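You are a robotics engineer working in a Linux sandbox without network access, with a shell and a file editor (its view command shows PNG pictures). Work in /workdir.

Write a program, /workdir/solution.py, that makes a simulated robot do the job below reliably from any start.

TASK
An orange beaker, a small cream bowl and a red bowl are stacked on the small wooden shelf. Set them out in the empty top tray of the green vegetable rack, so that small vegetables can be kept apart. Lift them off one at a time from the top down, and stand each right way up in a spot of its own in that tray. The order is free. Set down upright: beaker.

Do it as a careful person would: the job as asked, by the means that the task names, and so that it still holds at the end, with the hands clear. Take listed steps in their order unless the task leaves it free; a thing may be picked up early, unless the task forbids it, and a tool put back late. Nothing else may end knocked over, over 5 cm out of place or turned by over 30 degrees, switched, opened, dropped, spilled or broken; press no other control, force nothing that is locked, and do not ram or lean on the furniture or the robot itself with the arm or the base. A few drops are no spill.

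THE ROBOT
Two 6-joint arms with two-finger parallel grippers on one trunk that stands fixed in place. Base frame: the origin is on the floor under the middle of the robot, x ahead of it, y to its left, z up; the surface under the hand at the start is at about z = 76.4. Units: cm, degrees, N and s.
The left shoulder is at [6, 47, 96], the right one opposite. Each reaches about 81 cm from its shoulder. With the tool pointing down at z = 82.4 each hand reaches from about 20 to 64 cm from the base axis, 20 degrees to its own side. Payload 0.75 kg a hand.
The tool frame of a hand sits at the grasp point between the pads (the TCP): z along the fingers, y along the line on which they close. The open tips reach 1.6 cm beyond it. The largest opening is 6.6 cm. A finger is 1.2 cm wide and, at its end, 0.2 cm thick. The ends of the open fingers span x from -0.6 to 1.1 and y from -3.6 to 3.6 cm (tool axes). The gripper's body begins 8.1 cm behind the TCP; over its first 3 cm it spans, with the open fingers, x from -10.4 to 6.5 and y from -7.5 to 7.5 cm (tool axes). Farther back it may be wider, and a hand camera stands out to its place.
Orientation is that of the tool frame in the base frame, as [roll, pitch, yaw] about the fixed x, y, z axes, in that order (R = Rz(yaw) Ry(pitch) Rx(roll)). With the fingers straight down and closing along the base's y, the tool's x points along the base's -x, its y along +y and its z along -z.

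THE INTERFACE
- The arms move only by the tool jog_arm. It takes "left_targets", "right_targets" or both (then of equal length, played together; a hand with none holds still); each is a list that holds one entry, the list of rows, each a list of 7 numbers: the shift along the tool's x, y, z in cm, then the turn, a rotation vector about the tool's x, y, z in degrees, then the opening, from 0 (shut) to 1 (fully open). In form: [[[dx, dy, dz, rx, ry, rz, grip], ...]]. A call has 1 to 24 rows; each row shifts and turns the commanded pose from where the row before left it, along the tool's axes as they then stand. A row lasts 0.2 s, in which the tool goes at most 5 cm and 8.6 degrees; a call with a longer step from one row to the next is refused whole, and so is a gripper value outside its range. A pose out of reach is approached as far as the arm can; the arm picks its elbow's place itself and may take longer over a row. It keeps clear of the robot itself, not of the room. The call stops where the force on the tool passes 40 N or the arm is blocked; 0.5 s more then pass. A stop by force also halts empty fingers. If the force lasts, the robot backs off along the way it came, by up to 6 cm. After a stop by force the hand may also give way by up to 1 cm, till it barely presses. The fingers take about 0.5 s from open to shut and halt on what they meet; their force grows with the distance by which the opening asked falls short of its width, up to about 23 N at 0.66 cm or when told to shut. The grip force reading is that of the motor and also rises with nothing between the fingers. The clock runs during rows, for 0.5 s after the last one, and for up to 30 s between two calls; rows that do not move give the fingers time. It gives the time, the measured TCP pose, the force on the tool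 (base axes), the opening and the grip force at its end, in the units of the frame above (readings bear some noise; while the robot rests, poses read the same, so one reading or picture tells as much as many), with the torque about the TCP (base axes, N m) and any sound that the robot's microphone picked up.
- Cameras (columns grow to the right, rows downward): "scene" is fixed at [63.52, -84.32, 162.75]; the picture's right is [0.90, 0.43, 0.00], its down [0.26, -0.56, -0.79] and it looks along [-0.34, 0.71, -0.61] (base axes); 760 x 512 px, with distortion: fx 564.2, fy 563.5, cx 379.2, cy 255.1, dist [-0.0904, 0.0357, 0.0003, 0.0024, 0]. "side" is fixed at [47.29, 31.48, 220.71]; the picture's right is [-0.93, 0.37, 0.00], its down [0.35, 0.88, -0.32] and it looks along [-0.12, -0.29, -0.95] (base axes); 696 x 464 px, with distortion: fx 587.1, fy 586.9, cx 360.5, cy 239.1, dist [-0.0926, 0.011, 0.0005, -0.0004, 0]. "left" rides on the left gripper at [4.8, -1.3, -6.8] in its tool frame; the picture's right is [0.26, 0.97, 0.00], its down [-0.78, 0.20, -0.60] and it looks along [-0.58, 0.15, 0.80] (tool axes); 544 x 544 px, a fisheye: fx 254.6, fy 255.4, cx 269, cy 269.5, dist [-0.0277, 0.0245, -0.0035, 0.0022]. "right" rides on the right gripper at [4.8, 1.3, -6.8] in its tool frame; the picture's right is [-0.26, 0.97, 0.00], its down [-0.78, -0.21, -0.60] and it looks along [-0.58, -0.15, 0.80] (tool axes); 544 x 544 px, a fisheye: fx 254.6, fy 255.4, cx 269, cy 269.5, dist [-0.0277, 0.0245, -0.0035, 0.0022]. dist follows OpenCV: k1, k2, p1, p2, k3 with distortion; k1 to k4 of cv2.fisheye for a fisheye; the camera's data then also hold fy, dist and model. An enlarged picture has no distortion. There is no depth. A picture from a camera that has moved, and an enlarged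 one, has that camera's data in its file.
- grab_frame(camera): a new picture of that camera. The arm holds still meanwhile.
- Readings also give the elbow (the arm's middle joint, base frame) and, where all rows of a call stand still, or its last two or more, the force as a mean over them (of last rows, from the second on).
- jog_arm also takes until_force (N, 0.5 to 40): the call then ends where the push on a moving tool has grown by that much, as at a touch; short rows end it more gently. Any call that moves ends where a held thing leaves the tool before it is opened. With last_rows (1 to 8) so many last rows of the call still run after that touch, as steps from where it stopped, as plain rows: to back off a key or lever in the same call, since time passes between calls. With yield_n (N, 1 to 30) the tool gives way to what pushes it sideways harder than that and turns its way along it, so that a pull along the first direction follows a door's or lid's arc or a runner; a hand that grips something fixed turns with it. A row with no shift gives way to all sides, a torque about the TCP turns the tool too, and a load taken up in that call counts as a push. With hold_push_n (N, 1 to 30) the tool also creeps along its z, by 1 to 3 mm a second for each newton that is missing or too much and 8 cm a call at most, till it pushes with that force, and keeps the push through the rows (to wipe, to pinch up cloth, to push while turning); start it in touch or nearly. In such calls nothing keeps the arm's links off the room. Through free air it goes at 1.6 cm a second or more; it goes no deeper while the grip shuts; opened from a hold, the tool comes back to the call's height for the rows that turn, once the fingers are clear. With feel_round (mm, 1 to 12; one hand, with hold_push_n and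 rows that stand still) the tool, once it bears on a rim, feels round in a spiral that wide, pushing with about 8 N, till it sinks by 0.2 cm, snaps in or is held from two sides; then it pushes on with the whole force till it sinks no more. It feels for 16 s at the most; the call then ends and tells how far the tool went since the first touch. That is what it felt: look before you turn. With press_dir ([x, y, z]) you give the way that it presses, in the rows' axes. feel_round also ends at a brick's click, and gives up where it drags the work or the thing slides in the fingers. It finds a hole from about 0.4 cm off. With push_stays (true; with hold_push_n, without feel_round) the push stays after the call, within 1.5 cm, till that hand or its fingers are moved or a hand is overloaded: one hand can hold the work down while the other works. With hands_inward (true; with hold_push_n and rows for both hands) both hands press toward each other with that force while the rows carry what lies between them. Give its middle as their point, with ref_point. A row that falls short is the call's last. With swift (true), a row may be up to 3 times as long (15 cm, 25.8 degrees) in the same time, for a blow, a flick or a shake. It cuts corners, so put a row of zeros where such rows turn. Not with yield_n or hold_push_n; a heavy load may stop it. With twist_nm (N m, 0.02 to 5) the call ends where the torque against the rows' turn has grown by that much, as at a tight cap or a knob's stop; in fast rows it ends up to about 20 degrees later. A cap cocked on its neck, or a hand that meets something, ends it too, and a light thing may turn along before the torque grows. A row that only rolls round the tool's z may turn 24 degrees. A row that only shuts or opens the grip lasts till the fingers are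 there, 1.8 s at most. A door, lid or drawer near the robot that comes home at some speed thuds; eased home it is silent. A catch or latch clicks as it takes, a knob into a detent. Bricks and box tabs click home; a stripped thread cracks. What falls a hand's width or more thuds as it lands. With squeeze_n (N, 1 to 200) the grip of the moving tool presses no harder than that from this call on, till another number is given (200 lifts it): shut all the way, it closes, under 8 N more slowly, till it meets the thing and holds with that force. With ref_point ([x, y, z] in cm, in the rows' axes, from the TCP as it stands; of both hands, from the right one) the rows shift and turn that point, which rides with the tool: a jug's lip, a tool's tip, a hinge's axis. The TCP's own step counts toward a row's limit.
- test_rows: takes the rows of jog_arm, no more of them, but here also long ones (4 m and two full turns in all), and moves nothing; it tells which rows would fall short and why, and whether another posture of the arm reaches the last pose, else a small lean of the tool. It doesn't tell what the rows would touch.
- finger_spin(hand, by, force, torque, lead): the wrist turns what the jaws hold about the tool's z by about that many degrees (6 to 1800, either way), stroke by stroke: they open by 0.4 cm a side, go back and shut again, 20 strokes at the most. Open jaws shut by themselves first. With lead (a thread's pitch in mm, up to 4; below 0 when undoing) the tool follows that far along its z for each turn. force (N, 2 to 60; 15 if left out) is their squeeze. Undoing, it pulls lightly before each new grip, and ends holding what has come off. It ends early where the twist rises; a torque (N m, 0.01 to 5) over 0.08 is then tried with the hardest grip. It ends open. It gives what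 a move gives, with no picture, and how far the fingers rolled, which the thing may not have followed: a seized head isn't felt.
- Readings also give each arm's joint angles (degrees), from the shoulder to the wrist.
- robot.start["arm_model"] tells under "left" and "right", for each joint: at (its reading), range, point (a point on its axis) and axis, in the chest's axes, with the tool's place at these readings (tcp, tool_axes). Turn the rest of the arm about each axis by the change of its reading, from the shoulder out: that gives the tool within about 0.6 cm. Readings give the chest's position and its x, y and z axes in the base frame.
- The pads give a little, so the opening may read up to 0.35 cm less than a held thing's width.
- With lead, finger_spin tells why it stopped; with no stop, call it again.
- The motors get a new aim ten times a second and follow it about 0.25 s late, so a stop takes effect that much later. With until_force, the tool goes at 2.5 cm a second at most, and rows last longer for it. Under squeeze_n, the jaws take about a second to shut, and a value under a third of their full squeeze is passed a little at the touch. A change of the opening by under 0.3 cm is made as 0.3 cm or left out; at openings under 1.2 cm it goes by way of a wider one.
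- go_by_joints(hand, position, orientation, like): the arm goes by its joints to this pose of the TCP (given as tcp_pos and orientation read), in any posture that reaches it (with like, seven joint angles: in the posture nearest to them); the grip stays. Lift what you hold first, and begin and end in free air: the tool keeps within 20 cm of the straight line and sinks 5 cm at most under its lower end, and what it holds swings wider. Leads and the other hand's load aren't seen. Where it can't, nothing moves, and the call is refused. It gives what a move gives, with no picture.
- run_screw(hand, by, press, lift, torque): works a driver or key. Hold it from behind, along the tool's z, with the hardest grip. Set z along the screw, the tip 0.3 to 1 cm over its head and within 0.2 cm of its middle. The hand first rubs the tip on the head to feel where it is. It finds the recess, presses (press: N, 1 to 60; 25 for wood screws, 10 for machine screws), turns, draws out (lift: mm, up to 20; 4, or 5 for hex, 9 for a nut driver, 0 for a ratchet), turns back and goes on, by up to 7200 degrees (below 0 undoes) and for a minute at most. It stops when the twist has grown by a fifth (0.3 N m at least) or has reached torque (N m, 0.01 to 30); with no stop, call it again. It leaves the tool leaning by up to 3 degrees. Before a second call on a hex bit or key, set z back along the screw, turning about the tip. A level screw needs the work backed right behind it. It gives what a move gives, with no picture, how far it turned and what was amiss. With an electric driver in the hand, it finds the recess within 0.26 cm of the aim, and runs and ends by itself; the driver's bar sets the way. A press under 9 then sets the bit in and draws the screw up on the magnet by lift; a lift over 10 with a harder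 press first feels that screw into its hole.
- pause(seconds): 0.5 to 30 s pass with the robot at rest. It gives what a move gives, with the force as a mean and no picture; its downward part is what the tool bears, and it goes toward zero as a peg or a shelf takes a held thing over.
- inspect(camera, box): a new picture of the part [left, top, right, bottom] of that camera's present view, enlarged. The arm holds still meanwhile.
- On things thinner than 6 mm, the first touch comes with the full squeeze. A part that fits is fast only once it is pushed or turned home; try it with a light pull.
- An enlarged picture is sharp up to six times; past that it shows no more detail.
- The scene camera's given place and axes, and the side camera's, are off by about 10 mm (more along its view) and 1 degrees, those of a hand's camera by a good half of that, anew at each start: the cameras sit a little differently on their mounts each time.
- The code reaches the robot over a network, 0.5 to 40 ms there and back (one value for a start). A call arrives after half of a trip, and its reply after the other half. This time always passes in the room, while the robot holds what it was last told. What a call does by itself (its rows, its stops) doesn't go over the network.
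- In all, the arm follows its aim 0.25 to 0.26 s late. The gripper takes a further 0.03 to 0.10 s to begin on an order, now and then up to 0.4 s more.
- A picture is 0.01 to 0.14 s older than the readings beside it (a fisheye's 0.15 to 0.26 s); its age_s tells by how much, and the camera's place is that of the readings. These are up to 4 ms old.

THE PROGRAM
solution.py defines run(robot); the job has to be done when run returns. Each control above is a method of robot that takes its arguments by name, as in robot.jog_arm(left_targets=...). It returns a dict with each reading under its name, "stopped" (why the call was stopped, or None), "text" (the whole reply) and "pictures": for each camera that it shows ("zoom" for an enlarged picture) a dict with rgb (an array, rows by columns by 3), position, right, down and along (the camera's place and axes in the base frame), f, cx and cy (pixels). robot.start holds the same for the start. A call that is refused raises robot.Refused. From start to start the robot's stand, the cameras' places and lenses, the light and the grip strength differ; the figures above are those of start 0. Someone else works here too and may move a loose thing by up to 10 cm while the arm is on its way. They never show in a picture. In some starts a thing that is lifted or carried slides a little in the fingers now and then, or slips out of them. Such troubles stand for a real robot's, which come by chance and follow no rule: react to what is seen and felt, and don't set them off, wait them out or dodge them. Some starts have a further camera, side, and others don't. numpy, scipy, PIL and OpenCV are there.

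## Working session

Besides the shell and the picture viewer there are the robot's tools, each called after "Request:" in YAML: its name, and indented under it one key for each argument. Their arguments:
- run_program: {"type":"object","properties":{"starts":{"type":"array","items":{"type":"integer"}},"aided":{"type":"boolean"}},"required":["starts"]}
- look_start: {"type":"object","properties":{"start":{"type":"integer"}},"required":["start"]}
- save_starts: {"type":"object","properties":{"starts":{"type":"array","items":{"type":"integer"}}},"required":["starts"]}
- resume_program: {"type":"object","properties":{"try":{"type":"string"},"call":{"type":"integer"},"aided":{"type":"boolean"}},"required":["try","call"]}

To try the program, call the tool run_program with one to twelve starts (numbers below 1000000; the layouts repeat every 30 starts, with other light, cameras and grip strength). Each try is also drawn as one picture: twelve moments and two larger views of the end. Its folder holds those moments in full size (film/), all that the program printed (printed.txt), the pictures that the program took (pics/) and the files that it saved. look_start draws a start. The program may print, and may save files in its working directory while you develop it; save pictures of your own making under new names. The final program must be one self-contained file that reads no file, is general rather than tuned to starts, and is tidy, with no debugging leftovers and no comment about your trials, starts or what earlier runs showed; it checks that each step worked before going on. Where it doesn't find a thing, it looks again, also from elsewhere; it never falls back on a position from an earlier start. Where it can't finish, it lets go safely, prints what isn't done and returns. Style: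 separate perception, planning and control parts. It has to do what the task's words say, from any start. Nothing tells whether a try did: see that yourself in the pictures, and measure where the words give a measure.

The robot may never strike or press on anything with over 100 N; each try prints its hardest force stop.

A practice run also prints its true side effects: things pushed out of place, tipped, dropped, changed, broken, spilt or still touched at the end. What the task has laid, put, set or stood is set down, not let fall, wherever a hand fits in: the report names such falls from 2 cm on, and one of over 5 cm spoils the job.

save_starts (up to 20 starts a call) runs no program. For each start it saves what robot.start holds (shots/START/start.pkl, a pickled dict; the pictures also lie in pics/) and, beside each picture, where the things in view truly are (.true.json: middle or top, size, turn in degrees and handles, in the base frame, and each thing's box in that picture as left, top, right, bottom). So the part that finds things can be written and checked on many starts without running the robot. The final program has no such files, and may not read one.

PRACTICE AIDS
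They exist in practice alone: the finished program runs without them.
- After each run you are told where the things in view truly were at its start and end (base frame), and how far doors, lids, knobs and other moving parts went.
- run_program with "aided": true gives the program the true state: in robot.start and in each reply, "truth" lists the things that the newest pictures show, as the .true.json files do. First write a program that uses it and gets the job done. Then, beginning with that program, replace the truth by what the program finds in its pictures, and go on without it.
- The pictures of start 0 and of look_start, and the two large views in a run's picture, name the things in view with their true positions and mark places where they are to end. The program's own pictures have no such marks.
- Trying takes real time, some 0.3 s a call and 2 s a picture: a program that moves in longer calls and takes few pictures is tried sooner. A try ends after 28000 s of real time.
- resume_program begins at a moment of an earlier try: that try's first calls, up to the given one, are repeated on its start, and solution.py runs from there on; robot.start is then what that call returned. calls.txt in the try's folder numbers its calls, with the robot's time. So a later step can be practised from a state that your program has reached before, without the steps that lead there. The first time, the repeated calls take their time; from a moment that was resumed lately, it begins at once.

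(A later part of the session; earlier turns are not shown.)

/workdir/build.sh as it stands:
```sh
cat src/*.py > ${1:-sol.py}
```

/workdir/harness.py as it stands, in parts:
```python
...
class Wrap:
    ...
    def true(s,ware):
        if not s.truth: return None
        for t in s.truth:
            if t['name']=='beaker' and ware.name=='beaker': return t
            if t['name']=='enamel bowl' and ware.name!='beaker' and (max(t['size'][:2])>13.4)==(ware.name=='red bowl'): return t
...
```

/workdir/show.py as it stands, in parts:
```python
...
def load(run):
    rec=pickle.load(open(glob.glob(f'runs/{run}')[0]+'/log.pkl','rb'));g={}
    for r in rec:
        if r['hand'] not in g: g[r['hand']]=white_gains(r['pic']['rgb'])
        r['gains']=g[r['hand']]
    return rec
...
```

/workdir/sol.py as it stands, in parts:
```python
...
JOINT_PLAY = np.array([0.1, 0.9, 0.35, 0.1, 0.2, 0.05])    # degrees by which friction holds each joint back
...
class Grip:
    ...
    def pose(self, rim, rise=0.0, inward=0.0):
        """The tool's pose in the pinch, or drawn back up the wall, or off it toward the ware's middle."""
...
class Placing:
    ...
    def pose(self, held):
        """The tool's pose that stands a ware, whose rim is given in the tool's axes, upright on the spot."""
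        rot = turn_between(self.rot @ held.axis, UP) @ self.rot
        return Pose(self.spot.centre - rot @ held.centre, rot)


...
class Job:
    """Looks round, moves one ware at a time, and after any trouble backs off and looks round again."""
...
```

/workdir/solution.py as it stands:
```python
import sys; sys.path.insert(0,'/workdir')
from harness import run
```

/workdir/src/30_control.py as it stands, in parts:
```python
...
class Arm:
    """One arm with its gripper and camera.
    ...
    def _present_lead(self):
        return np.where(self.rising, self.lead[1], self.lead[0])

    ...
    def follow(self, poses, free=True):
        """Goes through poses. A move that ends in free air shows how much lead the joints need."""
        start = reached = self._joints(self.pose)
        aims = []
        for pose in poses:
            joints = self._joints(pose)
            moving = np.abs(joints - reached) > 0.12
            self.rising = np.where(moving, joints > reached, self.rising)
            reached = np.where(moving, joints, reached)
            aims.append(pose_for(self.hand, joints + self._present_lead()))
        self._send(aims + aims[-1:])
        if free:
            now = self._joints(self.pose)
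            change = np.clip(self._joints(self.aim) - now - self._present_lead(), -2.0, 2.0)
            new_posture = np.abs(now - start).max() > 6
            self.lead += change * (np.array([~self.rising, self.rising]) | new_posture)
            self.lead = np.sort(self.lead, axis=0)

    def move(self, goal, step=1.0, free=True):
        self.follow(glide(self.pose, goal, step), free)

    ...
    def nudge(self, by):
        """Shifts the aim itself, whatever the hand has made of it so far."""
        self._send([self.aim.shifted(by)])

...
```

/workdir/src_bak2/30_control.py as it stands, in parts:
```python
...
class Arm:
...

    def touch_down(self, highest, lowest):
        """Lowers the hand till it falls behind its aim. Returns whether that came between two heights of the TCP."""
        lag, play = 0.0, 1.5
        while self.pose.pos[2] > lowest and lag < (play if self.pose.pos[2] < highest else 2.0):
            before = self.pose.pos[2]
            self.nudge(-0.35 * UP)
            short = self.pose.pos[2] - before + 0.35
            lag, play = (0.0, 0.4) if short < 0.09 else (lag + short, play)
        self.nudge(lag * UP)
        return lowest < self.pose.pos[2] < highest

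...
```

Request:
run_program:
  starts: [26,32,34,36]
  aided: true

```text
start 26: the program ran to its end; ended at 245 s after 164 calls; force stops 0; side effects: none; picture: runs/018_start26/film.png
truly, at the start (base frame, cm): beaker middle [39.0, 18.0, 92.9], turned -90.0 degrees; top vegetable tray top [42.0, -26.0, 76.4], turned -90.0 degrees; enamel bowl middle [39.0, 18.0, 90.0], turned -90.0 degrees; enamel bowl middle [39.0, 18.0, 89.5], turned -90.0 degrees; kitchen light switch middle [57.8, 15.0, 130.0], turned to 50.0 degrees (shut 0.0, open 50.0); meter key enter middle [53.6, 27.5, 125.4], slid to -0.0 (shut 0.0, open 0.3); meter key nine middle [53.6, 27.5, 129.1], slid to -0.0 (shut 0.0, open 0.3); orange lantern button middle [37.6, 41.0, 104.9], slid to -0.0 (shut 0.0, open 0.3); green lantern button middle [50.1, 25.5, 89.5], slid to -0.0 (shut 0.0, open 0.3); meter key zero middle [53.6, 31.0, 125.4], slid to -0.0 (shut 0.0, open 0.3); rechargeable lantern middle [42.0, 41.0, 111.8], turned -90.0 degrees; rechargeable lantern middle [54.5, 25.5, 96.4], turned -90.0 degrees; meter key six middle [53.6, 27.5, 132.8], slid to -0.0 (shut 0.0, open 0.3); meter key eight middle [53.6, 31.0, 129.1], slid to -0.0 (shut 0.0, open 0.3); meter key clear middle [53.6, 34.5, 125.4], slid to -0.0 (shut 0.0, open 0.3); meter key three middle [53.6, 27.5, 136.5], slid to -0.0 (shut 0.0, open 0.3)
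truly, at the end (base frame, cm): beaker middle [41.4, -45.1, 81.4], turned 163.0 degrees; top vegetable tray top [42.0, -26.0, 76.4], turned -90.0 degrees; enamel bowl middle [41.0, -30.0, 79.2], turned 170.0 degrees; enamel bowl middle [41.4, -12.9, 79.4], turned -129.0 degrees; orange lantern button middle [37.6, 41.0, 104.9], slid to -0.0 (shut 0.0, open 0.3); rechargeable lantern middle [42.0, 41.0, 111.8], turned -90.0 degrees; meter key enter middle [53.6, 27.5, 125.4], slid to -0.0 (shut 0.0, open 0.3); meter key zero middle [53.6, 31.0, 125.4], slid to -0.0 (shut 0.0, open 0.3); meter key clear middle [53.6, 34.5, 125.4], slid to -0.0 (shut 0.0, open 0.3); meter key nine middle [53.6, 27.5, 129.1], slid to -0.0 (shut 0.0, open 0.3); meter key eight middle [53.6, 31.0, 129.1], slid to -0.0 (shut 0.0, open 0.3); meter key seven middle [53.6, 34.5, 129.1], slid to -0.0 (shut 0.0, open 0.3); meter key six middle [53.6, 27.5, 132.8], slid to -0.0 (shut 0.0, open 0.3); meter key five middle [53.6, 31.0, 132.8], slid to -0.0 (shut 0.0, open 0.3); meter key four middle [53.6, 34.5, 132.8], slid to -0.0 (shut 0.0, open 0.3); green lantern button middle [50.1, 25.5, 89.5], slid to -0.0 (shut 0.0, open 0.3)
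truly, parts that move: kitchen light switch turns from 0 (shut) to 50 (open) degrees: 50 at the start, 50 to 50 on the way, 50 at the end; meter key enter slides from 0 (shut) to 3 (open) mm: -0 at the start, -0 to -0 on the way, -0 at the end; meter key nine slides from 0 (shut) to 3 (open) mm: -0 at the start, -0 to -0 on the way, -0 at the end; orange lantern button slides from 0 (shut) to 3 (open) mm: -0 at the start, -0 to -0 on the way, -0 at the end; green lantern button slides from 0 (shut) to 3 (open) mm: -0 at the start, -0 to -0 on the way, -0 at the end; meter key zero slides from 0 (shut) to 3 (open) mm: -0 at the start, -0 to -0 on the way, -0 at the end; meter key six slides from 0 (shut) to 3 (open) mm: -0 at the start, -0 to -0 on the way, -0 at the end; meter key eight slides from 0 (shut) to 3 (open) mm: -0 at the start, -0 to -0 on the way, -0 at the end
Trouble: the beaker is not where it was
Done.

start 32: the program ran to its end; ended at 331 s after 242 calls; force stops 0; side effects: none; picture: runs/018_start32/film.png
truly, at the start (base frame, cm): beaker middle [39.0, 18.0, 92.9], turned -90.0 degrees; top vegetable tray top [42.0, -26.0, 76.4], turned -90.0 degrees; enamel bowl middle [39.0, 18.0, 90.0], turned -90.0 degrees; enamel bowl middle [39.0, 18.0, 89.5], turned -90.0 degrees; meter key enter middle [53.6, 27.5, 125.4], slid to -0.0 (shut 0.0, open 0.3); kitchen light switch middle [57.8, 15.0, 130.0], turned to 50.0 degrees (shut 0.0, open 50.0); orange lantern button middle [37.6, 41.0, 104.9], slid to -0.0 (shut 0.0, open 0.3); meter key nine middle [53.6, 27.5, 129.1], slid to -0.0 (shut 0.0, open 0.3); rechargeable lantern middle [42.0, 41.0, 111.8], turned -90.0 degrees; meter key zero middle [53.6, 31.0, 125.4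], slid to -0.0 (shut 0.0, open 0.3); green lantern button middle [50.1, 25.5, 89.5], slid to -0.0 (shut 0.0, open 0.3); rechargeable lantern middle [54.5, 25.5, 96.4], turned -90.0 degrees; meter key six middle [53.6, 27.5, 132.8], slid to -0.0 (shut 0.0, open 0.3); meter key eight middle [53.6, 31.0, 129.1], slid to -0.0 (shut 0.0, open 0.3); meter key clear middle [53.6, 34.5, 125.4], slid to -0.0 (shut 0.0, open 0.3); meter key five middle [53.6, 31.0, 132.8], slid to -0.0 (shut 0.0, open 0.3)
truly, at the end (base frame, cm): beaker middle [37.5, -4.5, 81.4], turned -164.0 degrees; top vegetable tray top [42.0, -26.0, 76.4], turned -90.0 degrees; enamel bowl middle [39.0, 18.0, 90.0], turned -90.0 degrees; enamel bowl middle [39.0, 18.0, 89.5], turned -90.0 degrees; orange lantern button middle [37.6, 41.0, 104.9], slid to -0.0 (shut 0.0, open 0.3); rechargeable lantern middle [42.0, 41.0, 111.8], turned -90.0 degrees; meter key enter middle [53.6, 27.5, 125.4], slid to -0.0 (shut 0.0, open 0.3); meter key zero middle [53.6, 31.0, 125.4], slid to -0.0 (shut 0.0, open 0.3); meter key clear middle [53.6, 34.5, 125.4], slid to -0.0 (shut 0.0, open 0.3); meter key nine middle [53.6, 27.5, 129.1], slid to -0.0 (shut 0.0, open 0.3); meter key eight middle [53.6, 31.0, 129.1], slid to -0.0 (shut 0.0, open 0.3); meter key seven middle [53.6, 34.5, 129.1], slid to -0.0 (shut 0.0, open 0.3); meter key six middle [53.6, 27.5, 132.8], slid to -0.0 (shut 0.0, open 0.3); meter key five middle [53.6, 31.0, 132.8], slid to -0.0 (shut 0.0, open 0.3); meter key four middle [53.6, 34.5, 132.8], slid to -0.0 (shut 0.0, open 0.3); meter key three middle [53.6, 27.5, 136.5], slid to -0.0 (shut 0.0, open 0.3)
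truly, parts that move: meter key enter slides from 0 (shut) to 3 (open) mm: -0 at the start, -0 to -0 on the way, -0 at the end; kitchen light switch turns from 0 (shut) to 50 (open) degrees: 50 at the start, 50 to 50 on the way, 50 at the end; orange lantern button slides from 0 (shut) to 3 (open) mm: -0 at the start, -0 to -0 on the way, -0 at the end; meter key nine slides from 0 (shut) to 3 (open) mm: -0 at the start, -0 to -0 on the way, -0 at the end; meter key zero slides from 0 (shut) to 3 (open) mm: -0 at the start, -0 to -0 on the way, -0 at the end; green lantern button slides from 0 (shut) to 3 (open) mm: -0 at the start, -0 to -0 on the way, -0 at the end; meter key six slides from 0 (shut) to 3 (open) mm: -0 at the start, -0 to -0 on the way, -0 at the end; meter key eight slides from 0 (shut) to 3 (open) mm: -0 at the start, -0 to -0 on the way, -0 at the end
Trouble: the beaker does not come to stand at the height of its spot
Trouble: the beaker does not come to stand at the height of its spot
Trouble: the beaker does not come to stand at the height of its spot
Trouble: the beaker does not come to stand at the height of its spot
Trouble: the beaker does not come to stand at the height of its spot
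Trouble: the beaker does not come to stand at the height of its spot
Trouble: the beaker does not come to stand at the height of its spot
Trouble: the beaker does not come to stand at the height of its spot
Trouble: the beaker does not come to stand at the height of its spot
Trouble: the beaker does not come to stand at the height of its spot
Trouble: the beaker does not come to stand at the height of its spot
Trouble: the beaker does not come to stand at the height of its spot
Not done: cream bowl, red bowl not standing in the tray.

start 34: the program ran to its end; ended at 356 s after 259 calls; force stops 0; side effects: none; picture: runs/018_start34/film.png
truly, at the start (base frame, cm): beaker middle [39.0, 23.0, 92.9], turned -90.0 degrees; top vegetable tray top [42.0, -21.0, 76.4], turned -90.0 degrees; enamel bowl middle [39.0, 23.0, 90.0], turned -90.0 degrees; enamel bowl middle [39.0, 23.0, 89.5], turned -90.0 degrees; orange lantern button middle [37.6, 46.0, 104.9], slid to -0.0 (shut 0.0, open 0.3); rechargeable lantern middle [42.0, 46.0, 111.8], turned -90.0 degrees; green lantern button middle [50.1, 30.5, 89.5], slid to -0.0 (shut 0.0, open 0.3); rechargeable lantern middle [54.5, 30.5, 96.4], turned -90.0 degrees
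truly, at the end (base frame, cm): beaker middle [35.8, 0.2, 81.4], turned -123.0 degrees; top vegetable tray top [42.0, -21.0, 76.4], turned -90.0 degrees; enamel bowl middle [39.0, 23.0, 90.0], turned -90.0 degrees; enamel bowl middle [39.0, 23.0, 89.5], turned -90.0 degrees; orange lantern button middle [37.6, 46.0, 104.9], slid to -0.0 (shut 0.0, open 0.3); rechargeable lantern middle [42.0, 46.0, 111.8], turned -90.0 degrees; green lantern button middle [50.1, 30.5, 89.5], slid to -0.0 (shut 0.0, open 0.3); rechargeable lantern middle [54.5, 30.5, 96.4], turned -90.0 degrees; battery charge switch middle [31.8, 61.0, 93.0], turned to -0.0 degrees (shut 0.0, open 50.0)
truly, parts that move: orange lantern button slides from 0 (shut) to 3 (open) mm: -0 at the start, -0 to -0 on the way, -0 at the end; green lantern button slides from 0 (shut) to 3 (open) mm: -0 at the start, -0 to -0 on the way, -0 at the end; battery charge switch turns from 0 (shut) to 50 (open) degrees: -0 at the start, -0 to -0 on the way, -0 at the end
Trouble: the beaker does not come to stand at the height of its spot
Trouble: the beaker does not come to stand at the height of its spot
Trouble: the beaker does not come to stand at the height of its spot
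Trouble: the beaker does not come to stand at the height of its spot
Trouble: the beaker does not come to stand at the height of its spot
Trouble: the beaker does not come to stand at the height of its spot
Trouble: the beaker does not come to stand at the height of its spot
Trouble: the beaker does not come to stand at the height of its spot
Trouble: the beaker does not come to stand at the height of its spot
Trouble: the beaker does not come to stand at the height of its spot
Trouble: the beaker does not come to stand at the height of its spot
Trouble: the beaker does not come to stand at the height of its spot
Not done: cream bowl, red bowl not standing in the tray.

start 36: the program ran to its end; ended at 458 s after 305 calls; force stops 0; side effects: bowl tipped; picture: runs/018_start36/film.png
truly, at the start (base frame, cm): beaker middle [39.0, 13.0, 92.9], turned -90.0 degrees; top vegetable tray top [42.0, -31.0, 76.4], turned -90.0 degrees; enamel bowl middle [39.0, 13.0, 90.0], turned -90.0 degrees; enamel bowl middle [39.0, 13.0, 89.5], turned -90.0 degrees; orange lantern button middle [37.6, 36.0, 104.9], slid to -0.0 (shut 0.0, open 0.3); rechargeable lantern middle [42.0, 36.0, 111.8], turned -90.0 degrees; battery charge switch middle [31.8, 51.0, 93.0], turned to -0.0 degrees (shut 0.0, open 50.0); backup power switch middle [31.8, 57.0, 93.0], turned to -0.0 degrees (shut 0.0, open 50.0); meter key clear middle [53.6, 29.5, 125.4], slid to -0.0 (shut 0.0, open 0.3); meter key seven middle [53.6, 29.5, 129.1], slid to -0.0 (shut 0.0, open 0.3); laundry breaker middle [51.2, 52.2, 139.5], turned to 50.0 degrees (shut 0.0, open 50.0); meter key zero middle [53.6, 26.0, 125.4], slid to -0.0 (shut 0.0, open 0.3); meter key four middle [53.6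, 29.5, 132.8], slid to -0.0 (shut 0.0, open 0.3); meter key eight middle [53.6, 26.0, 129.1], slid to -0.0 (shut 0.0, open 0.3); meter key enter middle [53.6, 22.5, 125.4], slid to -0.0 (shut 0.0, open 0.3); meter key five middle [53.6, 26.0, 132.8], slid to -0.0 (shut 0.0, open 0.3)
truly, at the end (base frame, cm): beaker middle [41.5, -51.4, 81.4], turned 168.0 degrees; top vegetable tray top [42.0, -31.0, 76.4], turned -90.0 degrees; enamel bowl middle [44.5, -33.2, 79.2], turned 138.0 degrees; enamel bowl middle [37.6, 1.6, 87.3], turned -71.0 degrees; orange lantern button middle [37.6, 36.0, 104.9], slid to -0.0 (shut 0.0, open 0.3); rechargeable lantern middle [42.0, 36.0, 111.8], turned -90.0 degrees; meter key zero middle [53.6, 26.0, 125.4], slid to -0.0 (shut 0.0, open 0.3); meter key clear middle [53.6, 29.5, 125.4], slid to -0.0 (shut 0.0, open 0.3); meter key enter middle [53.6, 22.5, 125.4], slid to -0.0 (shut 0.0, open 0.3); meter key eight middle [53.6, 26.0, 129.1], slid to -0.0 (shut 0.0, open 0.3); meter key seven middle [53.6, 29.5, 129.1], slid to -0.0 (shut 0.0, open 0.3); meter key nine middle [53.6, 22.5, 129.1], slid to -0.0 (shut 0.0, open 0.3); meter key five middle [53.6, 26.0, 132.8], slid to -0.0 (shut 0.0, open 0.3); meter key four middle [53.6, 29.5, 132.8], slid to -0.0 (shut 0.0, open 0.3); meter key six middle [53.6, 22.5, 132.8], slid to -0.0 (shut 0.0, open 0.3); meter key two middle [53.6, 26.0, 136.5], slid to -0.0 (shut 0.0, open 0.3)
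truly, parts that move: orange lantern button slides from 0 (shut) to 3 (open) mm: -0 at the start, -0 to -0 on the way, -0 at the end; battery charge switch turns from 0 (shut) to 50 (open) degrees: -0 at the start, -0 to -0 on the way, -0 at the end; backup power switch turns from 0 (shut) to 50 (open) degrees: -0 at the start, -0 to -0 on the way, -0 at the end; meter key clear slides from 0 (shut) to 3 (open) mm: -0 at the start, -0 to -0 on the way, -0 at the end; meter key seven slides from 0 (shut) to 3 (open) mm: -0 at the start, -0 to -0 on the way, -0 at the end; laundry breaker turns from 0 (shut) to 50 (open) degrees: 50 at the start, 50 to 50 on the way, 50 at the end; meter key zero slides from 0 (shut) to 3 (open) mm: -0 at the start, -0 to -0 on the way, -0 at the end; meter key four slides from 0 (shut) to 3 (open) mm: -0 at the start, -0 to -0 on the way, -0 at the end
Trouble: the beaker does not come to stand at the height of its spot
Trouble: the beaker does not come to stand at the height of its spot
Trouble: the beaker does not come to stand at the height of its spot
Trouble: the beaker does not come to stand at the height of its spot
Trouble: the beaker does not come to stand at the height of its spot
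Trouble: the beaker does not come to stand at the height of its spot
Trouble: the beaker does not come to stand at the height of its spot
Trouble: the beaker does not come to stand at the height of its spot
Trouble: the red bowl has been moved
Trouble: the red bowl's rim is not between the fingers
Trouble: the fingers don't come over the red bowl's rim
Trouble: the red bowl has been moved
Not done: red bowl not standing in the tray.
```

```bash
cd /workdir && for s in 32 34 36; do echo == $s; grep -B3 -A2 "PUSH" runs/018_start$s/log.txt | head -32 | cut -c1-190; done; echo; grep -A1 -B1 PUSH runs/018_start26/log.txt | cut -c1-170
```

```text
== 32
        err [-0.15 -0.08  0.13] 0.6 lead [-1.69  0.2   0.23  0.44] elbow 49
  #27 grab_frame left pic 12
   RIM beaker [37.17 -6.98 90.06] tilt 4.9 sup 0.76 ext 0.26 pinch [ 0.44 -0.13 -1.07] [-0.14  0.08 -0.99] true [37.3 -7.1 84.5] tilt 2
  #28 t33 left rows 10 PUSH p [33.92 -6.21 88.03] gap 0.27 gf 21.0 F [ 2.2 -5.9  6.5] 
  #29 t36 left rows 10 PUSH p [33.94 -6.19 86.89] gap 0.27 gf 21.3 F [ 1.6 -3.5  4.9] 
  #30 t38 left rows 10 PUSH p [33.99 -6.26 86.05] gap 0.27 gf 20.9 F [-0.3 -0.1  6.4] 
  #31 t41 left rows 10 PUSH p [34.   -6.27 86.06] gap 0.27 gf 20.7 F [-3.3  5.5  5.1] 
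  #32 grab_frame left pic 13
   RIM beaker [37.29 -7.02 86.97] tilt 4.1 sup 0.71 ext 0.25 pinch [ 0.45 -0.13 -0.99] [-0.16  0.07 -0.98] true [37.4 -7.2 81.5] tilt 2
--
        err [ 0.33 -0.02  0.06] 0.1 lead [-1.47  0.33 -0.54  0.19] elbow 123
  #53 grab_frame right pic 22
   RIM beaker [ 42.52 -45.83  89.72] tilt 0.2 sup 0.94 ext 0.39 pinch [ 0.45  0.14 -0.96] [ 0.02 -0.08 -1.  ] true [ 42.4 -45.6  84.4] tilt 3
  #54 t73 right rows 10 PUSH p [ 39.45 -45.28  88.36] gap 0.36 gf 21.3 F [-2.6 -0.7  4.9] 
PRINT Trouble: the beaker does not come to stand at the height of its spot
  #55 grab_frame right pic 23
--
        err [-0.15  0.07  0.09] 0.2 lead [-1.66  0.33 -0.87  0.25] elbow 123
  #59 grab_frame right pic 25
   RIM beaker [ 42.33 -45.68  89.84] tilt 0.3 sup 0.94 ext 0.39 pinch [ 0.44  0.14 -0.96] [ 0.02 -0.08 -1.  ] true [ 42.2 -45.5  84.5] tilt 2
  #60 t79 right rows 10 PUSH p [ 39.35 -45.15  88.93] gap 0.36 gf 20.5 F [ 4.7  0.9 -0.5] 
PRINT Trouble: the beaker does not come to stand at the height of its spot
  #61 grab_frame right pic 26
--
        err [-0.29 -0.08 -0.56] 0.9 lead [-2.3  -0.59 -1.59  0.25] elbow 123
  #65 grab_frame right pic 28
   RIM beaker [ 42.41 -45.79  89.19] tilt 1.0 sup 0.98 ext 0.41 pinch [ 0.45  0.14 -0.99] [ 0.02 -0.08 -1.  ] true [ 42.2 -45.6  83.8] tilt 3
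  #66 t84 right rows 10 PUSH p [ 39.4  -45.26  88.33] gap 0.36 gf 21.1 F [3.8 1.6 0.2] 
PRINT Trouble: the beaker does not come to stand at the height of its spot
  #67 grab_frame right pic 29
--
        err [ 0.   -0.06  0.01] 0.3 lead [-1.54  0.15 -3.53 -1.75] elbow 78
== 34
        err [ 0.04 -0.14  0.42] 0.5 lead [-1.92  0.31  0.53  0.58] elbow 46
  #23 grab_frame left pic 12
   RIM beaker [35.87 -1.18 89.93] tilt 0.1 sup 0.91 ext 0.34 pinch [ 0.44 -0.13 -1.29] [ 0.04  0.12 -0.99] true [36.2 -1.8 84.8] tilt 4
  #24 t30 left rows 10 PUSH p [32.79 -2.58 87.76] gap 0.33 gf 33.1 F [ 1.3 -2.8  5.2] 
  #25 t32 left rows 10 PUSH p [32.74 -2.5  86.65] gap 0.33 gf 32.5 F [-2.6  7.7  3.2] 
  #26 t35 left rows 10 PUSH p [32.76 -2.62 85.66] gap 0.33 gf 33.2 F [ 0.6 -0.9  4.6] 
  #27 t37 left rows 10 PUSH p [32.73 -2.66 85.41] gap 0.33 gf 32.3 F [ 2.4 -7.6  4.8] 
  #28 grab_frame left pic 13
   RIM beaker [35.77 -1.37 86.8 ] tilt 1.5 sup 0.91 ext 0.34 pinch [ 0.46 -0.13 -1.37] [ 0.06  0.12 -0.99] true [36.1 -2.  81.6] tilt 5
--
        err [-0.07 -0.02 -0.59] 0.8 lead [-1.2   0.21 -0.75  0.01] elbow 123
  #51 grab_frame right pic 22
   RIM beaker [ 42.43 -40.49  88.95] tilt 0.9 sup 0.92 ext 0.49 pinch [ 0.48  0.15 -1.01] [ 0.02 -0.1  -0.99] true [ 42.2 -40.2  83.6] tilt 5
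  #52 t71 right rows 10 PUSH p [ 39.43 -40.76  87.63] gap 0.33 gf 32.9 F [-0.1  0.5  5.5] 
PRINT Trouble: the beaker does not come to stand at the height of its spot
  #53 grab_frame right pic 23
--
        err [-0.2  -0.04 -0.23] 0.5 lead [-1.88  0.07 -1.17 -0.17] elbow 123
  #59 grab_frame right pic 26
   RIM beaker [ 42.37 -40.43  89.33] tilt 0.3 sup 0.94 ext 0.50 pinch [ 0.47  0.15 -0.97] [ 0.01 -0.1  -1.  ] true [ 42.2 -40.1  84. ] tilt 5
  #60 t78 right rows 10 PUSH p [ 39.34 -40.68  87.99] gap 0.33 gf 33.3 F [-2.8 -0.4  4.6] 
PRINT Trouble: the beaker does not come to stand at the height of its spot
  #61 grab_frame right pic 27
--
        err [0.06 0.   0.05] 0.2 lead [-2.16  0.07 -0.89 -0.13] elbow 122
  #65 grab_frame right pic 29
   RIM beaker [ 42.75 -40.43  89.68] tilt 0.4 sup 0.92 ext 0.49 pinch [ 0.47  0.15 -0.97] [ 0.01 -0.1  -1.  ] true [ 42.7 -40.2  84.3] tilt 4
  #66 t83 right rows 10 PUSH p [ 39.37 -40.74  88.46] gap 0.33 gf 33.4 F [9.9 2.2 0.9] 
PRINT Trouble: the beaker does not come to stand at the height of its spot
  #67 grab_frame right pic 30
--
        err [-0.01  0.02 -0.24] 0.6 lead [-3.06 -0.76 -0.52  0.6 ] elbow 66
== 36
        err [ 0.06 -0.06  0.13] 0.6 lead [-2.14 -0.31 -0.47 -0.12] elbow 35
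  #28 grab_frame left pic 12
   RIM beaker [ 39.03 -12.12  89.86] tilt 0.3 sup 0.88 ext 0.42 pinch [ 0.43 -0.12 -0.93] [ 0.39  0.09 -0.92] true [ 39.2 -11.3  84.6] tilt 4
  #29 t42 left rows 10 PUSH p [40.69 -9.28 87.13] gap 0.4 gf 32.9 F [ 6.  -9.4  6.1] 
  #30 t44 left rows 10 PUSH p [40.79 -9.46 85.88] gap 0.4 gf 33.1 F [ 10.9 -16.9  11. ] 
  #31 t47 left rows 10 PUSH p [40.8  -9.44 85.88] gap 0.4 gf 33.5 F [  5.7 -11.3   7. ] 
  #32 grab_frame left pic 13
   RIM beaker [ 39.35 -12.42  86.85] tilt 1.5 sup 0.86 ext 0.42 pinch [ 0.42 -0.11 -0.86] [ 0.39  0.08 -0.92] true [ 39.6 -11.6  81.6] tilt 4
--
        err [ 0.03 -0.06 -0.02] 0.4 lead [-2.1   0.3  -0.6   0.28] elbow 124
  #53 grab_frame right pic 22
   RIM beaker [ 41.83 -51.13  89.34] tilt 0.4 sup 0.98 ext 0.38 pinch [ 0.49  0.14 -0.74] [-0.01 -0.07 -1.  ] true [ 42.  -51.   84.3] tilt 2
  #54 t81 right rows 10 PUSH p [ 39.07 -49.74  88.25] gap 0.18 gf 32.9 F [-2.7 -0.7  4.6] 
PRINT Trouble: the beaker does not come to stand at the height of its spot
  #55 grab_frame right pic 23
--
        err [-0.    0.    0.09] 0.5 lead [-1.85  0.3  -0.6   0.17] elbow 124
  #59 grab_frame right pic 25
   RIM beaker [ 41.6  -51.04  89.41] tilt 0.3 sup 0.96 ext 0.37 pinch [ 0.49  0.13 -0.76] [-0.01 -0.07 -1.  ] true [ 41.7 -50.8  84.4] tilt 1
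  #60 t86 right rows 10 PUSH p [ 38.42 -49.66  88.5 ] gap 0.18 gf 32.7 F [10.9 -1.   2.3] 
PRINT Trouble: the beaker does not come to stand at the height of its spot
  #61 grab_frame right pic 26
--
        err [-0.11 -0.06 -0.46] 0.9 lead [-2.66 -0.82 -1.07  0.17] elbow 124
  #65 grab_frame right pic 28
   RIM beaker [ 41.44 -51.07  88.66] tilt 0.7 sup 0.93 ext 0.36 pinch [ 0.49  0.13 -0.75] [-0.01 -0.07 -1.  ] true [ 41.6 -50.9  83.7] tilt 2
  #66 t92 right rows 10 PUSH p [ 38.69 -49.73  88.11] gap 0.18 gf 33.3 F [ 6.5 -1.4  0.3] 
PRINT Trouble: the beaker does not come to stand at the height of its spot
  #67 grab_frame right pic 29
--
        err [-0.23 -0.02 -0.37] 0.9 lead [-3.29 -1.05 -1.84 -0.54] elbow 87
  #71 grab_frame right pic 31

   RIM beaker [35.27 -8.39 89.58] tilt 1.5 sup 0.82 ext 0.38 pinch [ 0.44 -0.08 -0.6 ] [ 0.2   0.02 -0.98] true [35.5 -8.9 84.6] tilt 5
  #26 t37 left rows 10 PUSH p [35.55 -4.79 88.03] gap 0.27 gf 29.6 F [-2.   1.8  4.4] 
  #27 t40 left rows 10 PUSH p [35.58 -4.86 87.14] gap 0.27 gf 29.8 F [ 2.1 -3.6  6. ] 
  #28 t42 left rows 10 PUSH p [35.6  -4.86 86.74] gap 0.27 gf 30.0 F [ 0.5 -3.5  5.8] 
  #29 grab_frame left pic 13
--
   RIM beaker [ 41.42 -45.88  88.64] tilt 1.0 sup 0.89 ext 0.34 pinch [ 0.45  0.13 -0.79] [-0.02 -0.05 -1.  ] true [ 41.3 -45.6  83.7] tilt 2
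  #62 t100 right rows 10 PUSH p [ 38.08 -46.18  87.42] gap 0.3 gf 30.1 F [0.9 0.9 5.4] 
  #63 t103 right rows 10 PUSH p [ 38.09 -46.2   86.98] gap 0.3 gf 29.9 F [ 1.7 -0.2  5.8] 
  #64 grab_frame right pic 27
--
   RIM cream bowl [ 39.95 -12.16  85.32] tilt 0.3 sup 0.97 ext 0.49 pinch [ 0.49 -0.15 -0.78] [ 0.02  0.25 -0.97] true [ 40.1 -12.4  82.6] tilt 2
  #89 t139 left rows 10 PUSH p [37.91 -7.25 83.45] gap 0.23 gf 29.8 F [ 2.3 -4.   5.4] 
  #90 t142 left rows 10 PUSH p [37.93 -7.25 81.94] gap 0.23 gf 30.3 F [ 2.2 -4.5  5.3] 
  #91 t144 left rows 10 PUSH p [37.93 -7.29 81.17] gap 0.23 gf 30.1 F [-1.6  1.8  7.2] 
  #92 t147 left rows 10 PUSH p [37.94 -7.31 81.16] gap 0.23 gf 29.7 F [-9.7 15.7  5.8] 
  #93 grab_frame left pic 38
--
   RIM cream bowl [ 40.85 -30.09  85.  ] tilt 0.4 sup 1.00 ext 0.47 pinch [ 0.49  0.13 -0.7 ] [-0.01 -0.26 -0.96] true [ 40.9 -29.9  82.3] tilt 0
  #120 t180 right rows 10 PUSH p [ 36.37 -26.85  83.8 ] gap 0.33 gf 30.1 F [1.1 1.9 5.4] 
  #121 t183 right rows 10 PUSH p [ 36.38 -26.88  83.14] gap 0.33 gf 29.7 F [1.8 2.4 5.9] 
  #122 t185 right rows 10 PUSH p [ 36.39 -26.84  82.43] gap 0.33 gf 30.5 F [2.4 2.  5.3] 
  #123 t188 right rows 10 PUSH p [ 36.36 -26.88  81.69] gap 0.33 gf 29.9 F [-0.4  0.   5.6] 
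  #124 t190 right rows 10 PUSH p [ 36.46 -26.83  81.28] gap 0.33 gf 30.3 F [-0.1  0.8  8.4] 
  #125 grab_frame right pic 49
--
   RIM red bowl [ 41.21 -12.14  85.75] tilt 0.0 sup 1.00 ext 0.28 pinch [ 0.38 -0.15 -0.95] [-0.16  0.3  -0.94] true [ 41.2 -12.6  83. ] tilt 1
  #152 t226 left rows 10 PUSH p [ 34.37 -11.48  84.05] gap 0.23 gf 30.0 F [ 2.3 -5.5  4.2] 
  #153 t228 left rows 10 PUSH p [ 34.36 -11.49  82.65] gap 0.23 gf 30.1 F [ 1.2 -4.3  4.7] 
  #154 t231 left rows 10 PUSH p [ 34.42 -11.56  81.42] gap 0.23 gf 30.3 F [-1.7  2.3  6.8] 
  #155 t233 left rows 10 PUSH p [ 34.42 -11.58  81.4 ] gap 0.23 gf 29.3 F [-11.   22.9   5.5] 
  #156 grab_frame left pic 61
```

```bash
cd /workdir && n=$(grep -n "PLAN red" runs/018_start36/log.txt | head -1 | cut -d: -f1); tail -n +$n runs/018_start36/log.txt | grep -v grab_frame | sed 's/  */ /g' | cut -c1-175 | head -90
```

```text
PLAN red bowl Grip(hand='right', azimuth=270, lean=-20)
 #210 t296 right rows 19 p [ 38.32 4.73 101.14] gap 2.18 gf 0.0 F [-14.2 -28.8 -10.8] 
 err [-0.4 -0.19 2.35] 2.5 lead [ -2.4 1.81 -11.25 -5.21] elbow 43
 RIM red bowl [37.42 5.86 92.62] tilt 1.3 sup 1.00 ext 0.58 pinch [ 2.5 -0.57 10.7 ] [ 0.37 -0.24 -0.9 ] true [37.5 6.2 89.5] tilt 0
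PRINT Trouble: the red bowl has been moved
 #212 t302 right rows 24 p [ 39.43 -20.27 107.25] gap 6.6 gf 0.0 F [17.3 15.3 9.8] 
 #213 t305 right rows 12 p [ 39.87 -31.63 109.93] gap 6.6 gf 0.0 F [14.9 8.7 9.4] 
 err [-0.8 0.09 0.63] 2.8 lead [ -0.4 3.81 -13.05 -7.01] elbow 86
 TRAY [ 41.34 -31.84 76.52] 90.1 [-2.18 0.33 0. ] 103.2
 RIM beaker [ 40.95 -51.98 86.52] tilt 1.6 sup 1.00 ext 1.00 pinch [ 2.59 -17.36 22.99] [-0.16 0.05 -0.99] true [ 41.5 -51.4 81.4] tilt 0
 RIM cream bowl [ 43.89 -33.76 81.92] tilt 1.4 sup 1.00 ext 1.00 pinch [ 0.93 2.91 28.34] [-0.16 0.04 -0.99] true [ 44.5 -33.2 79.2] tilt 0
 RIM red bowl NONE [37.5, 6.2, 89.5]
 #215 t310 left rows 18 p [ 37.48 14.76 111.21] gap 6.58 gf 0.0 F [ 2.3 -2.7 8.5] 
 err [ 0.2 -0.12 -0.59] 0.8 lead [-1.44 0.4 -0.85 -0.5 ] elbow 69
 RIM red bowl [38.61 6.36 92.8 ] tilt 4.1 sup 0.99 ext 0.93 pinch [ 1.54 1.04 18.35] [-0.23 -0.01 -0.97] true [37.5 6.2 89.5] tilt 0
PLAN red bowl Grip(hand='right', azimuth=225, lean=0)
 #217 t315 left rows 19 p [ 17.02 26.11 115.82] gap 6.58 gf 0.0 F [ 5.7 -9.4 11.6] 
 err [-0.18 0.18 0.3 ] 0.8 lead [-0.74 1.09 -0.82 -0.47] elbow 92
 #218 t321 right rows 24 p [34.74 1.69 99.93] gap 2.2 gf 0.1 F [-12. -23.1 -6.7] 
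 #219 t322 right rows 2 p [34.52 3.01 99.43] gap 2.2 gf 0.0 F [-12.5 -25.4 -7.5] 
 err [1.21 1.34 0.48] 3.0 lead [ -2.4 1.81 -11.05 -5.01] elbow 49
 RIM red bowl [37.43 5.84 92.49] tilt 1.8 sup 1.00 ext 0.72 pinch [1.03 4.78 5.85] [ 0.02 -0.27 -0.96] true [37.5 6.2 89.5] tilt 0
 #221 t324 right rows 7 p [31.55 0.27 95.39] gap 2.2 gf 0.1 F [12.9 24.2 3.2] 
 err [-0.1 -0.28 -0.07] 1.1 lead [ -2.5 1.71 -10.9 -4.86] elbow 67
 RIM red bowl [37.5 5.74 92.38] tilt 1.9 sup 1.00 ext 0.69 pinch [ 0.42 -0.26 3.01] [ 0.01 -0.2 -0.98] true [37.5 6.2 89.5] tilt 0
 #223 t325 right rows 2 p [31.6 0.4 95.44] gap 2.2 gf 0.0 F [ 9.3 16.9 2.2] 
 err [-0.12 -0.04 -0. ] 0.4 lead [ -2.46 1.71 -10.9 -4.88] elbow 67
 #224 t326 right rows 2 p [31.62 0.51 95.47] gap 2.2 gf 0.1 F [ 6.3 12.2 -1.3] 
 err [-0.1 0.07 0.01] 0.3 lead [ -2.46 1.71 -10.9 -4.87] elbow 67
 #225 t327 right rows 5 p [32.04 0.87 91.65] gap 2.2 gf 0.1 F [-5.2 -9.2 2.3] 
 err [ 0.1 0.13 -1.95] 2.1 lead [ -2.46 -0.29 -10.9 -3.78] elbow 67
 #226 t328 right rows 4 p [32.36 1.5 96.44] gap 2.2 gf 0.0 F [ 1.1 1.4 -6.8] 
 err [0.42 0.76 2.84] 2.0 lead [-2.22 -0.05 -8.9 -1.78] elbow 60
 #227 t330 right rows 4 p [31.85 0.63 91.74] gap 2.2 gf 0.3 F [11.1 24. 0.7] 
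 err [-0.09 -0.11 -1.86] 0.8 lead [ -3.21 -1.04 -10.74 -3.61] elbow 70
 #228 t331 right rows 4 p [32.36 1.39 96.97] gap 2.2 gf 0.0 F [-2.3 -2. -9.4] 
 err [0.42 0.65 3.37] 2.9 lead [-1.87 0.3 -8.74 -1.61] elbow 63
 #229 t333 right rows 5 p [31.91 0.53 91.99] gap 2.2 gf 0.1 F [ 9.2 17.9 2.8] 
 err [-0.03 -0.21 -1.61] 0.6 lead [ -2.55 -0.38 -10.64 -3.52] elbow 73
 #230 t334 right rows 3 p [32.82 2.23 94.58] gap 2.2 gf 0.2 F [-10.8 -22. -5.1] 
 err [0.65 1.17 2.94] 2.1 lead [ -2.55 -0.38 -10.64 -3.52] elbow 65
 RIM red bowl [37.97 6.25 92.32] tilt 1.9 sup 1.00 ext 0.70 pinch [0.33 1.29 1.82] [-0. -0.27 -0.96] true [37.9 6.7 89.5] tilt 0
PRINT Trouble: the red bowl's rim is not between the fingers
 #232 t335 right rows 3 p [32.83 2.26 94.6 ] gap 2.2 gf 0.0 F [ -9.9 -20.3 -4.3] 
 #233 t337 right rows 8 p [ 32.64 1.95 103.29] gap 2.2 gf 0.1 F [ -1.5 -3.3 -11. ] 
 err [-0.19 -0.31 2.69] 1.8 lead [-0.55 1.62 -9.27 -2.15] elbow 53
 #234 t343 right rows 24 p [ 38.1 -28.38 106.55] gap 6.6 gf 0.1 F [15.5 9.3 5. ] 
 #235 t344 right rows 4 p [ 38.85 -32.18 107.24] gap 6.6 gf 0.1 F [14.2 7.3 3.9] 
 err [-1.49 -0.34 -2.28] 5.3 lead [ -0.84 1.33 -11.27 -4.15] elbow 88
 TRAY [ 41.26 -31.67 76.52] 90.1 [-1.92 0.16 0. ] 95.2
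 RIM beaker [ 40.81 -51.86 86.53] tilt 0.6 sup 1.00 ext 1.00 pinch [ -0.84 -15.56 21.24] [-0.04 -0.02 -1. ] true [ 41.5 -51.4 81.4] tilt 0
 RIM cream bowl [ 43.85 -33.69 81.88] tilt 1.1 sup 1.00 ext 1.00 pinch [ 1.58 0.21 25.28] [-0.04 -0.01 -1. ] true [ 44.5 -33.2 79.2] tilt 0
 RIM red bowl NONE [37.9, 6.7, 89.5]
 #237 t349 left rows 18 p [ 37.62 14.83 111.07] gap 6.58 gf 0.0 F [ 1.5 -3.2 8.2] 
 err [ 0.34 -0.05 -0.73] 0.9 lead [-1.7 0.14 -0.79 -0.44] elbow 69
 RIM red bowl [39.04 6.87 92.8 ] tilt 4.0 sup 1.00 ext 0.95 pinch [ 1.86 1.35 18.15] [-0.23 -0.01 -0.97] true [37.9 6.7 89.5] tilt 0
PLAN red bowl Grip(hand='right', azimuth=255, lean=0)
 #239 t354 left rows 19 p [ 17.06 26.28 115.83] gap 6.58 gf 0.0 F [ 7.1 -8.8 12. ] 
 err [-0.14 0.35 0.31] 0.9 lead [-0.64 1.19 -1.04 -0.69] elbow 92
 #240 t360 right rows 24 p [ 39.11 -5.35 103.22] gap 2.2 gf 0.1 F [-13.6 -17.7 -6.8] 
 #241 t362 right rows 8 p [ 37.69 0.97 100.8 ] gap 2.2 gf 0.1 F [-15.3 -22. -9.8] 
 err [0.9 0.81 1.85] 3.7 lead [-1.05 1.12 -9.27 -2.15] elbow 47
 RIM red bowl [37.82 6.34 92.68] tilt 1.7 sup 1.00 ext 0.70 pinch [2.14 3.13 7.72] [ 0.06 -0.27 -0.96] true [37.9 6.7 89.5] tilt 0
 #243 t364 right rows 8 p [35.51 -1.01 92.93] gap 2.2 gf 0.0 F [16.2 22.1 2.6] 
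 err [ 0.06 0.14 -2.66] 1.3 lead [ -3.05 -0.88 -10.52 -3.4 ] elbow 65
 RIM red bowl [38.1 6.34 92.56] tilt 2.7 sup 0.96 ext 0.62 pinch [ 0.52 -0.44 0.47] [ 0.01 -0.18 -0.98] true [37.9 6.7 89.5] tilt 0
 #245 t365 right rows 4 p [35.87 -0.68 98.57] gap 2.2 gf 0.0 F [-2. -1. -9.8] 
 err [0.1 0.51 3.17] 2.7 lead [-1.68 0.49 -8.52 -1.4 ] elbow 58
 #246 t367 right rows 5 p [35.74 -1.32 93.69] gap 2.2 gf 0.0 F [11.3 15.9 3. ] 
 err [-0.03 -0.13 -1.71] 0.7 lead [ -2.34 -0.17 -10.52 -3.4 ] elbow 67
 #247 t368 right rows 4 p [36.2 -0.63 97.99] gap 2.2 gf 0.1 F [-1.6 -2.8 -9.9] 
 err [0.43 0.56 2.59] 1.9 lead [-2.08 0.09 -8.52 -1.4 ] elbow 60
 #248 t370 right rows 4 p [35.83 -1.42 93.47] gap 2.2 gf 0.1 F [13.5 20. 2.5] 
 err [ 0.06 -0.23 -1.93] 0.9 lead [ -2.88 -0.71 -10.52 -3.4 ] elbow 70
 RIM red bowl [38.11 6.3 92.57] tilt 2.6 sup 0.95 ext 0.62 pinch [ 0.41 -0.57 1.11] [ 0.03 -0.23 -0.97] true [37.9 6.7 89.5] tilt 0
 #250 t371 right rows 4 p [36.11 -0.6 98.54] gap 2.2 gf 0.1 F [ -1.2 -3. -10.1] 
 err [0.34 0.62 3.13] 2.4 lead [-2.12 0.05 -8.52 -1.4 ] elbow 62
 #251 t373 right rows 5 p [35.63 -1.26 93.55] gap 2.2 gf 0.0 F [13.4 18.5 2.7] 
 err [-0.14 -0.04 -1.86] 0.4 lead [ -2.84 -0.67 -10.52 -3.4 ] elbow 72
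 #252 t374 right rows 4 p [36.05 -0.44 98.46] gap 2.2 gf 0.2 F [-1.3 -1.8 -9.2] 
 err [0.28 0.78 3.05] 2.4 lead [-2.31 -0.14 -8.52 -1.4 ] elbow 65
 #253 t376 right rows 5 p [35.92 -1.42 93.62] gap 2.2 gf 0.1 F [13.9 20.1 0.6] 
 err [ 0.15 -0.2 -1.79] 0.7 lead [ -3.18 -1.01 -10.47 -3.34] elbow 74
 RIM red bowl [38.11 6.32 92.57] tilt 2.5 sup 0.93 ext 0.62 pinch [ 0.44 -0.44 1.31] [ 0.05 -0.29 -0.96] true [37.9 6.7 89.5] tilt 0
 #255 t377 right rows 4 p [36.32 -0.56 98.75] gap 2.2 gf 0.1 F [ -1.3 -3.1 -10.3] 
 err [0.55 0.65 3.35] 2.7 lead [-2.29 -0.12 -8.47 -1.34] elbow 67
 #256 t378 right rows 5 p [35.75 -1.27 94.05] gap 2.2 gf 0.1 F [12. 15.3 3.5] 
 err [-0.02 -0.06 -1.35] 0.5 lead [ -2.9 -0.73 -10.07 -2.95] elbow 76
 #257 t380 right rows 4 p [36.23 -0.41 98.52] gap 2.2 gf 0.0 F [ 6.3 7.5 -2.9] 
 err [0.46 0.8 3.12] 2.2 lead [-2.45 -0.28 -8.07 -0.95] elbow 70
```

```bash
cd /workdir && ls runs/015_start26 | head -20; sed -n 175,180p runs/015_start26/calls.txt | cut -c1-400
```

```text
calls.txt
film
film.png
log.pkl
log.txt
pics
printed.txt
solution.py
175 221.1 s grab_frame
176 222.4 s jog_arm
177 223.2 s jog_arm
178 223.9 s jog_arm
179 224.7 s jog_arm
180 225.4 s jog_arm
```

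```bash
cd /workdir && cp src_bak2/30_control.py src/30_control.py && python3 - <<'EOF'
s=open('src/30_control.py').read()
old=s[s.index("            new_posture = np.abs"):s.index("    def move(self")]
s=s.replace(old,'''            new_posture = np.abs(now - start).max() > 6
            self.lead += change * (np.array([~self.rising, self.rising]) | new_posture)
            play = np.clip(self.lead[1] - self.lead[0], 0.0, 3 * JOINT_PLAY)
            self.lead = self._present_lead() + np.array([-play * self.rising, play * ~self.rising])

''')
s=s.replace("def touch_down(self, highest, lowest):","def touch_down(self, lowest, highest=np.inf):")
open('src/30_control.py','w').write(s)
EOF
cat > dev_desc.py <<'EOF'
import sys,pickle; sys.path.insert(0,'/workdir')
import harness,sol,numpy as np
REST={'beaker':(81.4,2.85),'cream bowl':(79.2,3.2),'red bowl':(79.45,4.0)}
def run(robot):
    data=[];job=[]
    def main(W):
        def touch_down(arm,lowest):
            ware=job[0].load.held.ware;t=W.true(ware);z0,r=REST[ware.name]
            contact=arm.pose.pos[2]-(t['centre'][2]-z0-r*np.sin(np.radians(t['tilt'])))
            rec=dict(hand=arm.hand,ware=ware.name,contact=contact,expected=lowest+2.5,lead=arm.lead.copy(),rising=arm.rising.copy(),steps=[])
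            def note(): rec['steps'].append((arm.aim.pos,arm.aim.rot,arm.pose.pos,arm.pose.rot,arm.gap))
            note();extra=0
            while extra<5 and len(rec['steps'])<30:
                arm.nudge(-0.35*sol.UP);note()
                extra+=arm.pose.pos[2]<contact+0.15
            data.append(rec);arm.nudge(0.9*sol.UP)
        sol.Arm.touch_down=touch_down
        job.append(sol.Job(W));job[0].run()
    harness.run(robot,main)
    pickle.dump(data,open('desc.pkl','wb'))
EOF
cp dev_desc.py solution.py; sh build.sh; grep -n "lead \[" runs/015_start*/log.txt | sed 's/.*lead \[//; s/\].*//' | python3 -c "
import sys,numpy as np
a=np.array([l.split() for l in sys.stdin],float)
for k in (0,2): print(np.percentile(a[:,k+1]-a[:,k],[1,10,50,90,99,100]),np.percentile(a[:,k+1]+a[:,k],[0,1,10,50,90,99,100])/2)"
```

```text
[0.99   1.52   1.93   2.5    2.9646 3.28  ] [-2.11   -1.8242 -1.291  -0.475   0.12    0.9238  1.545 ]
[0.0154 0.25   0.7    1.23   1.7    2.12  ] [-3.39  -1.463 -0.636 -0.04   0.505  1.075  2.03 ]
```

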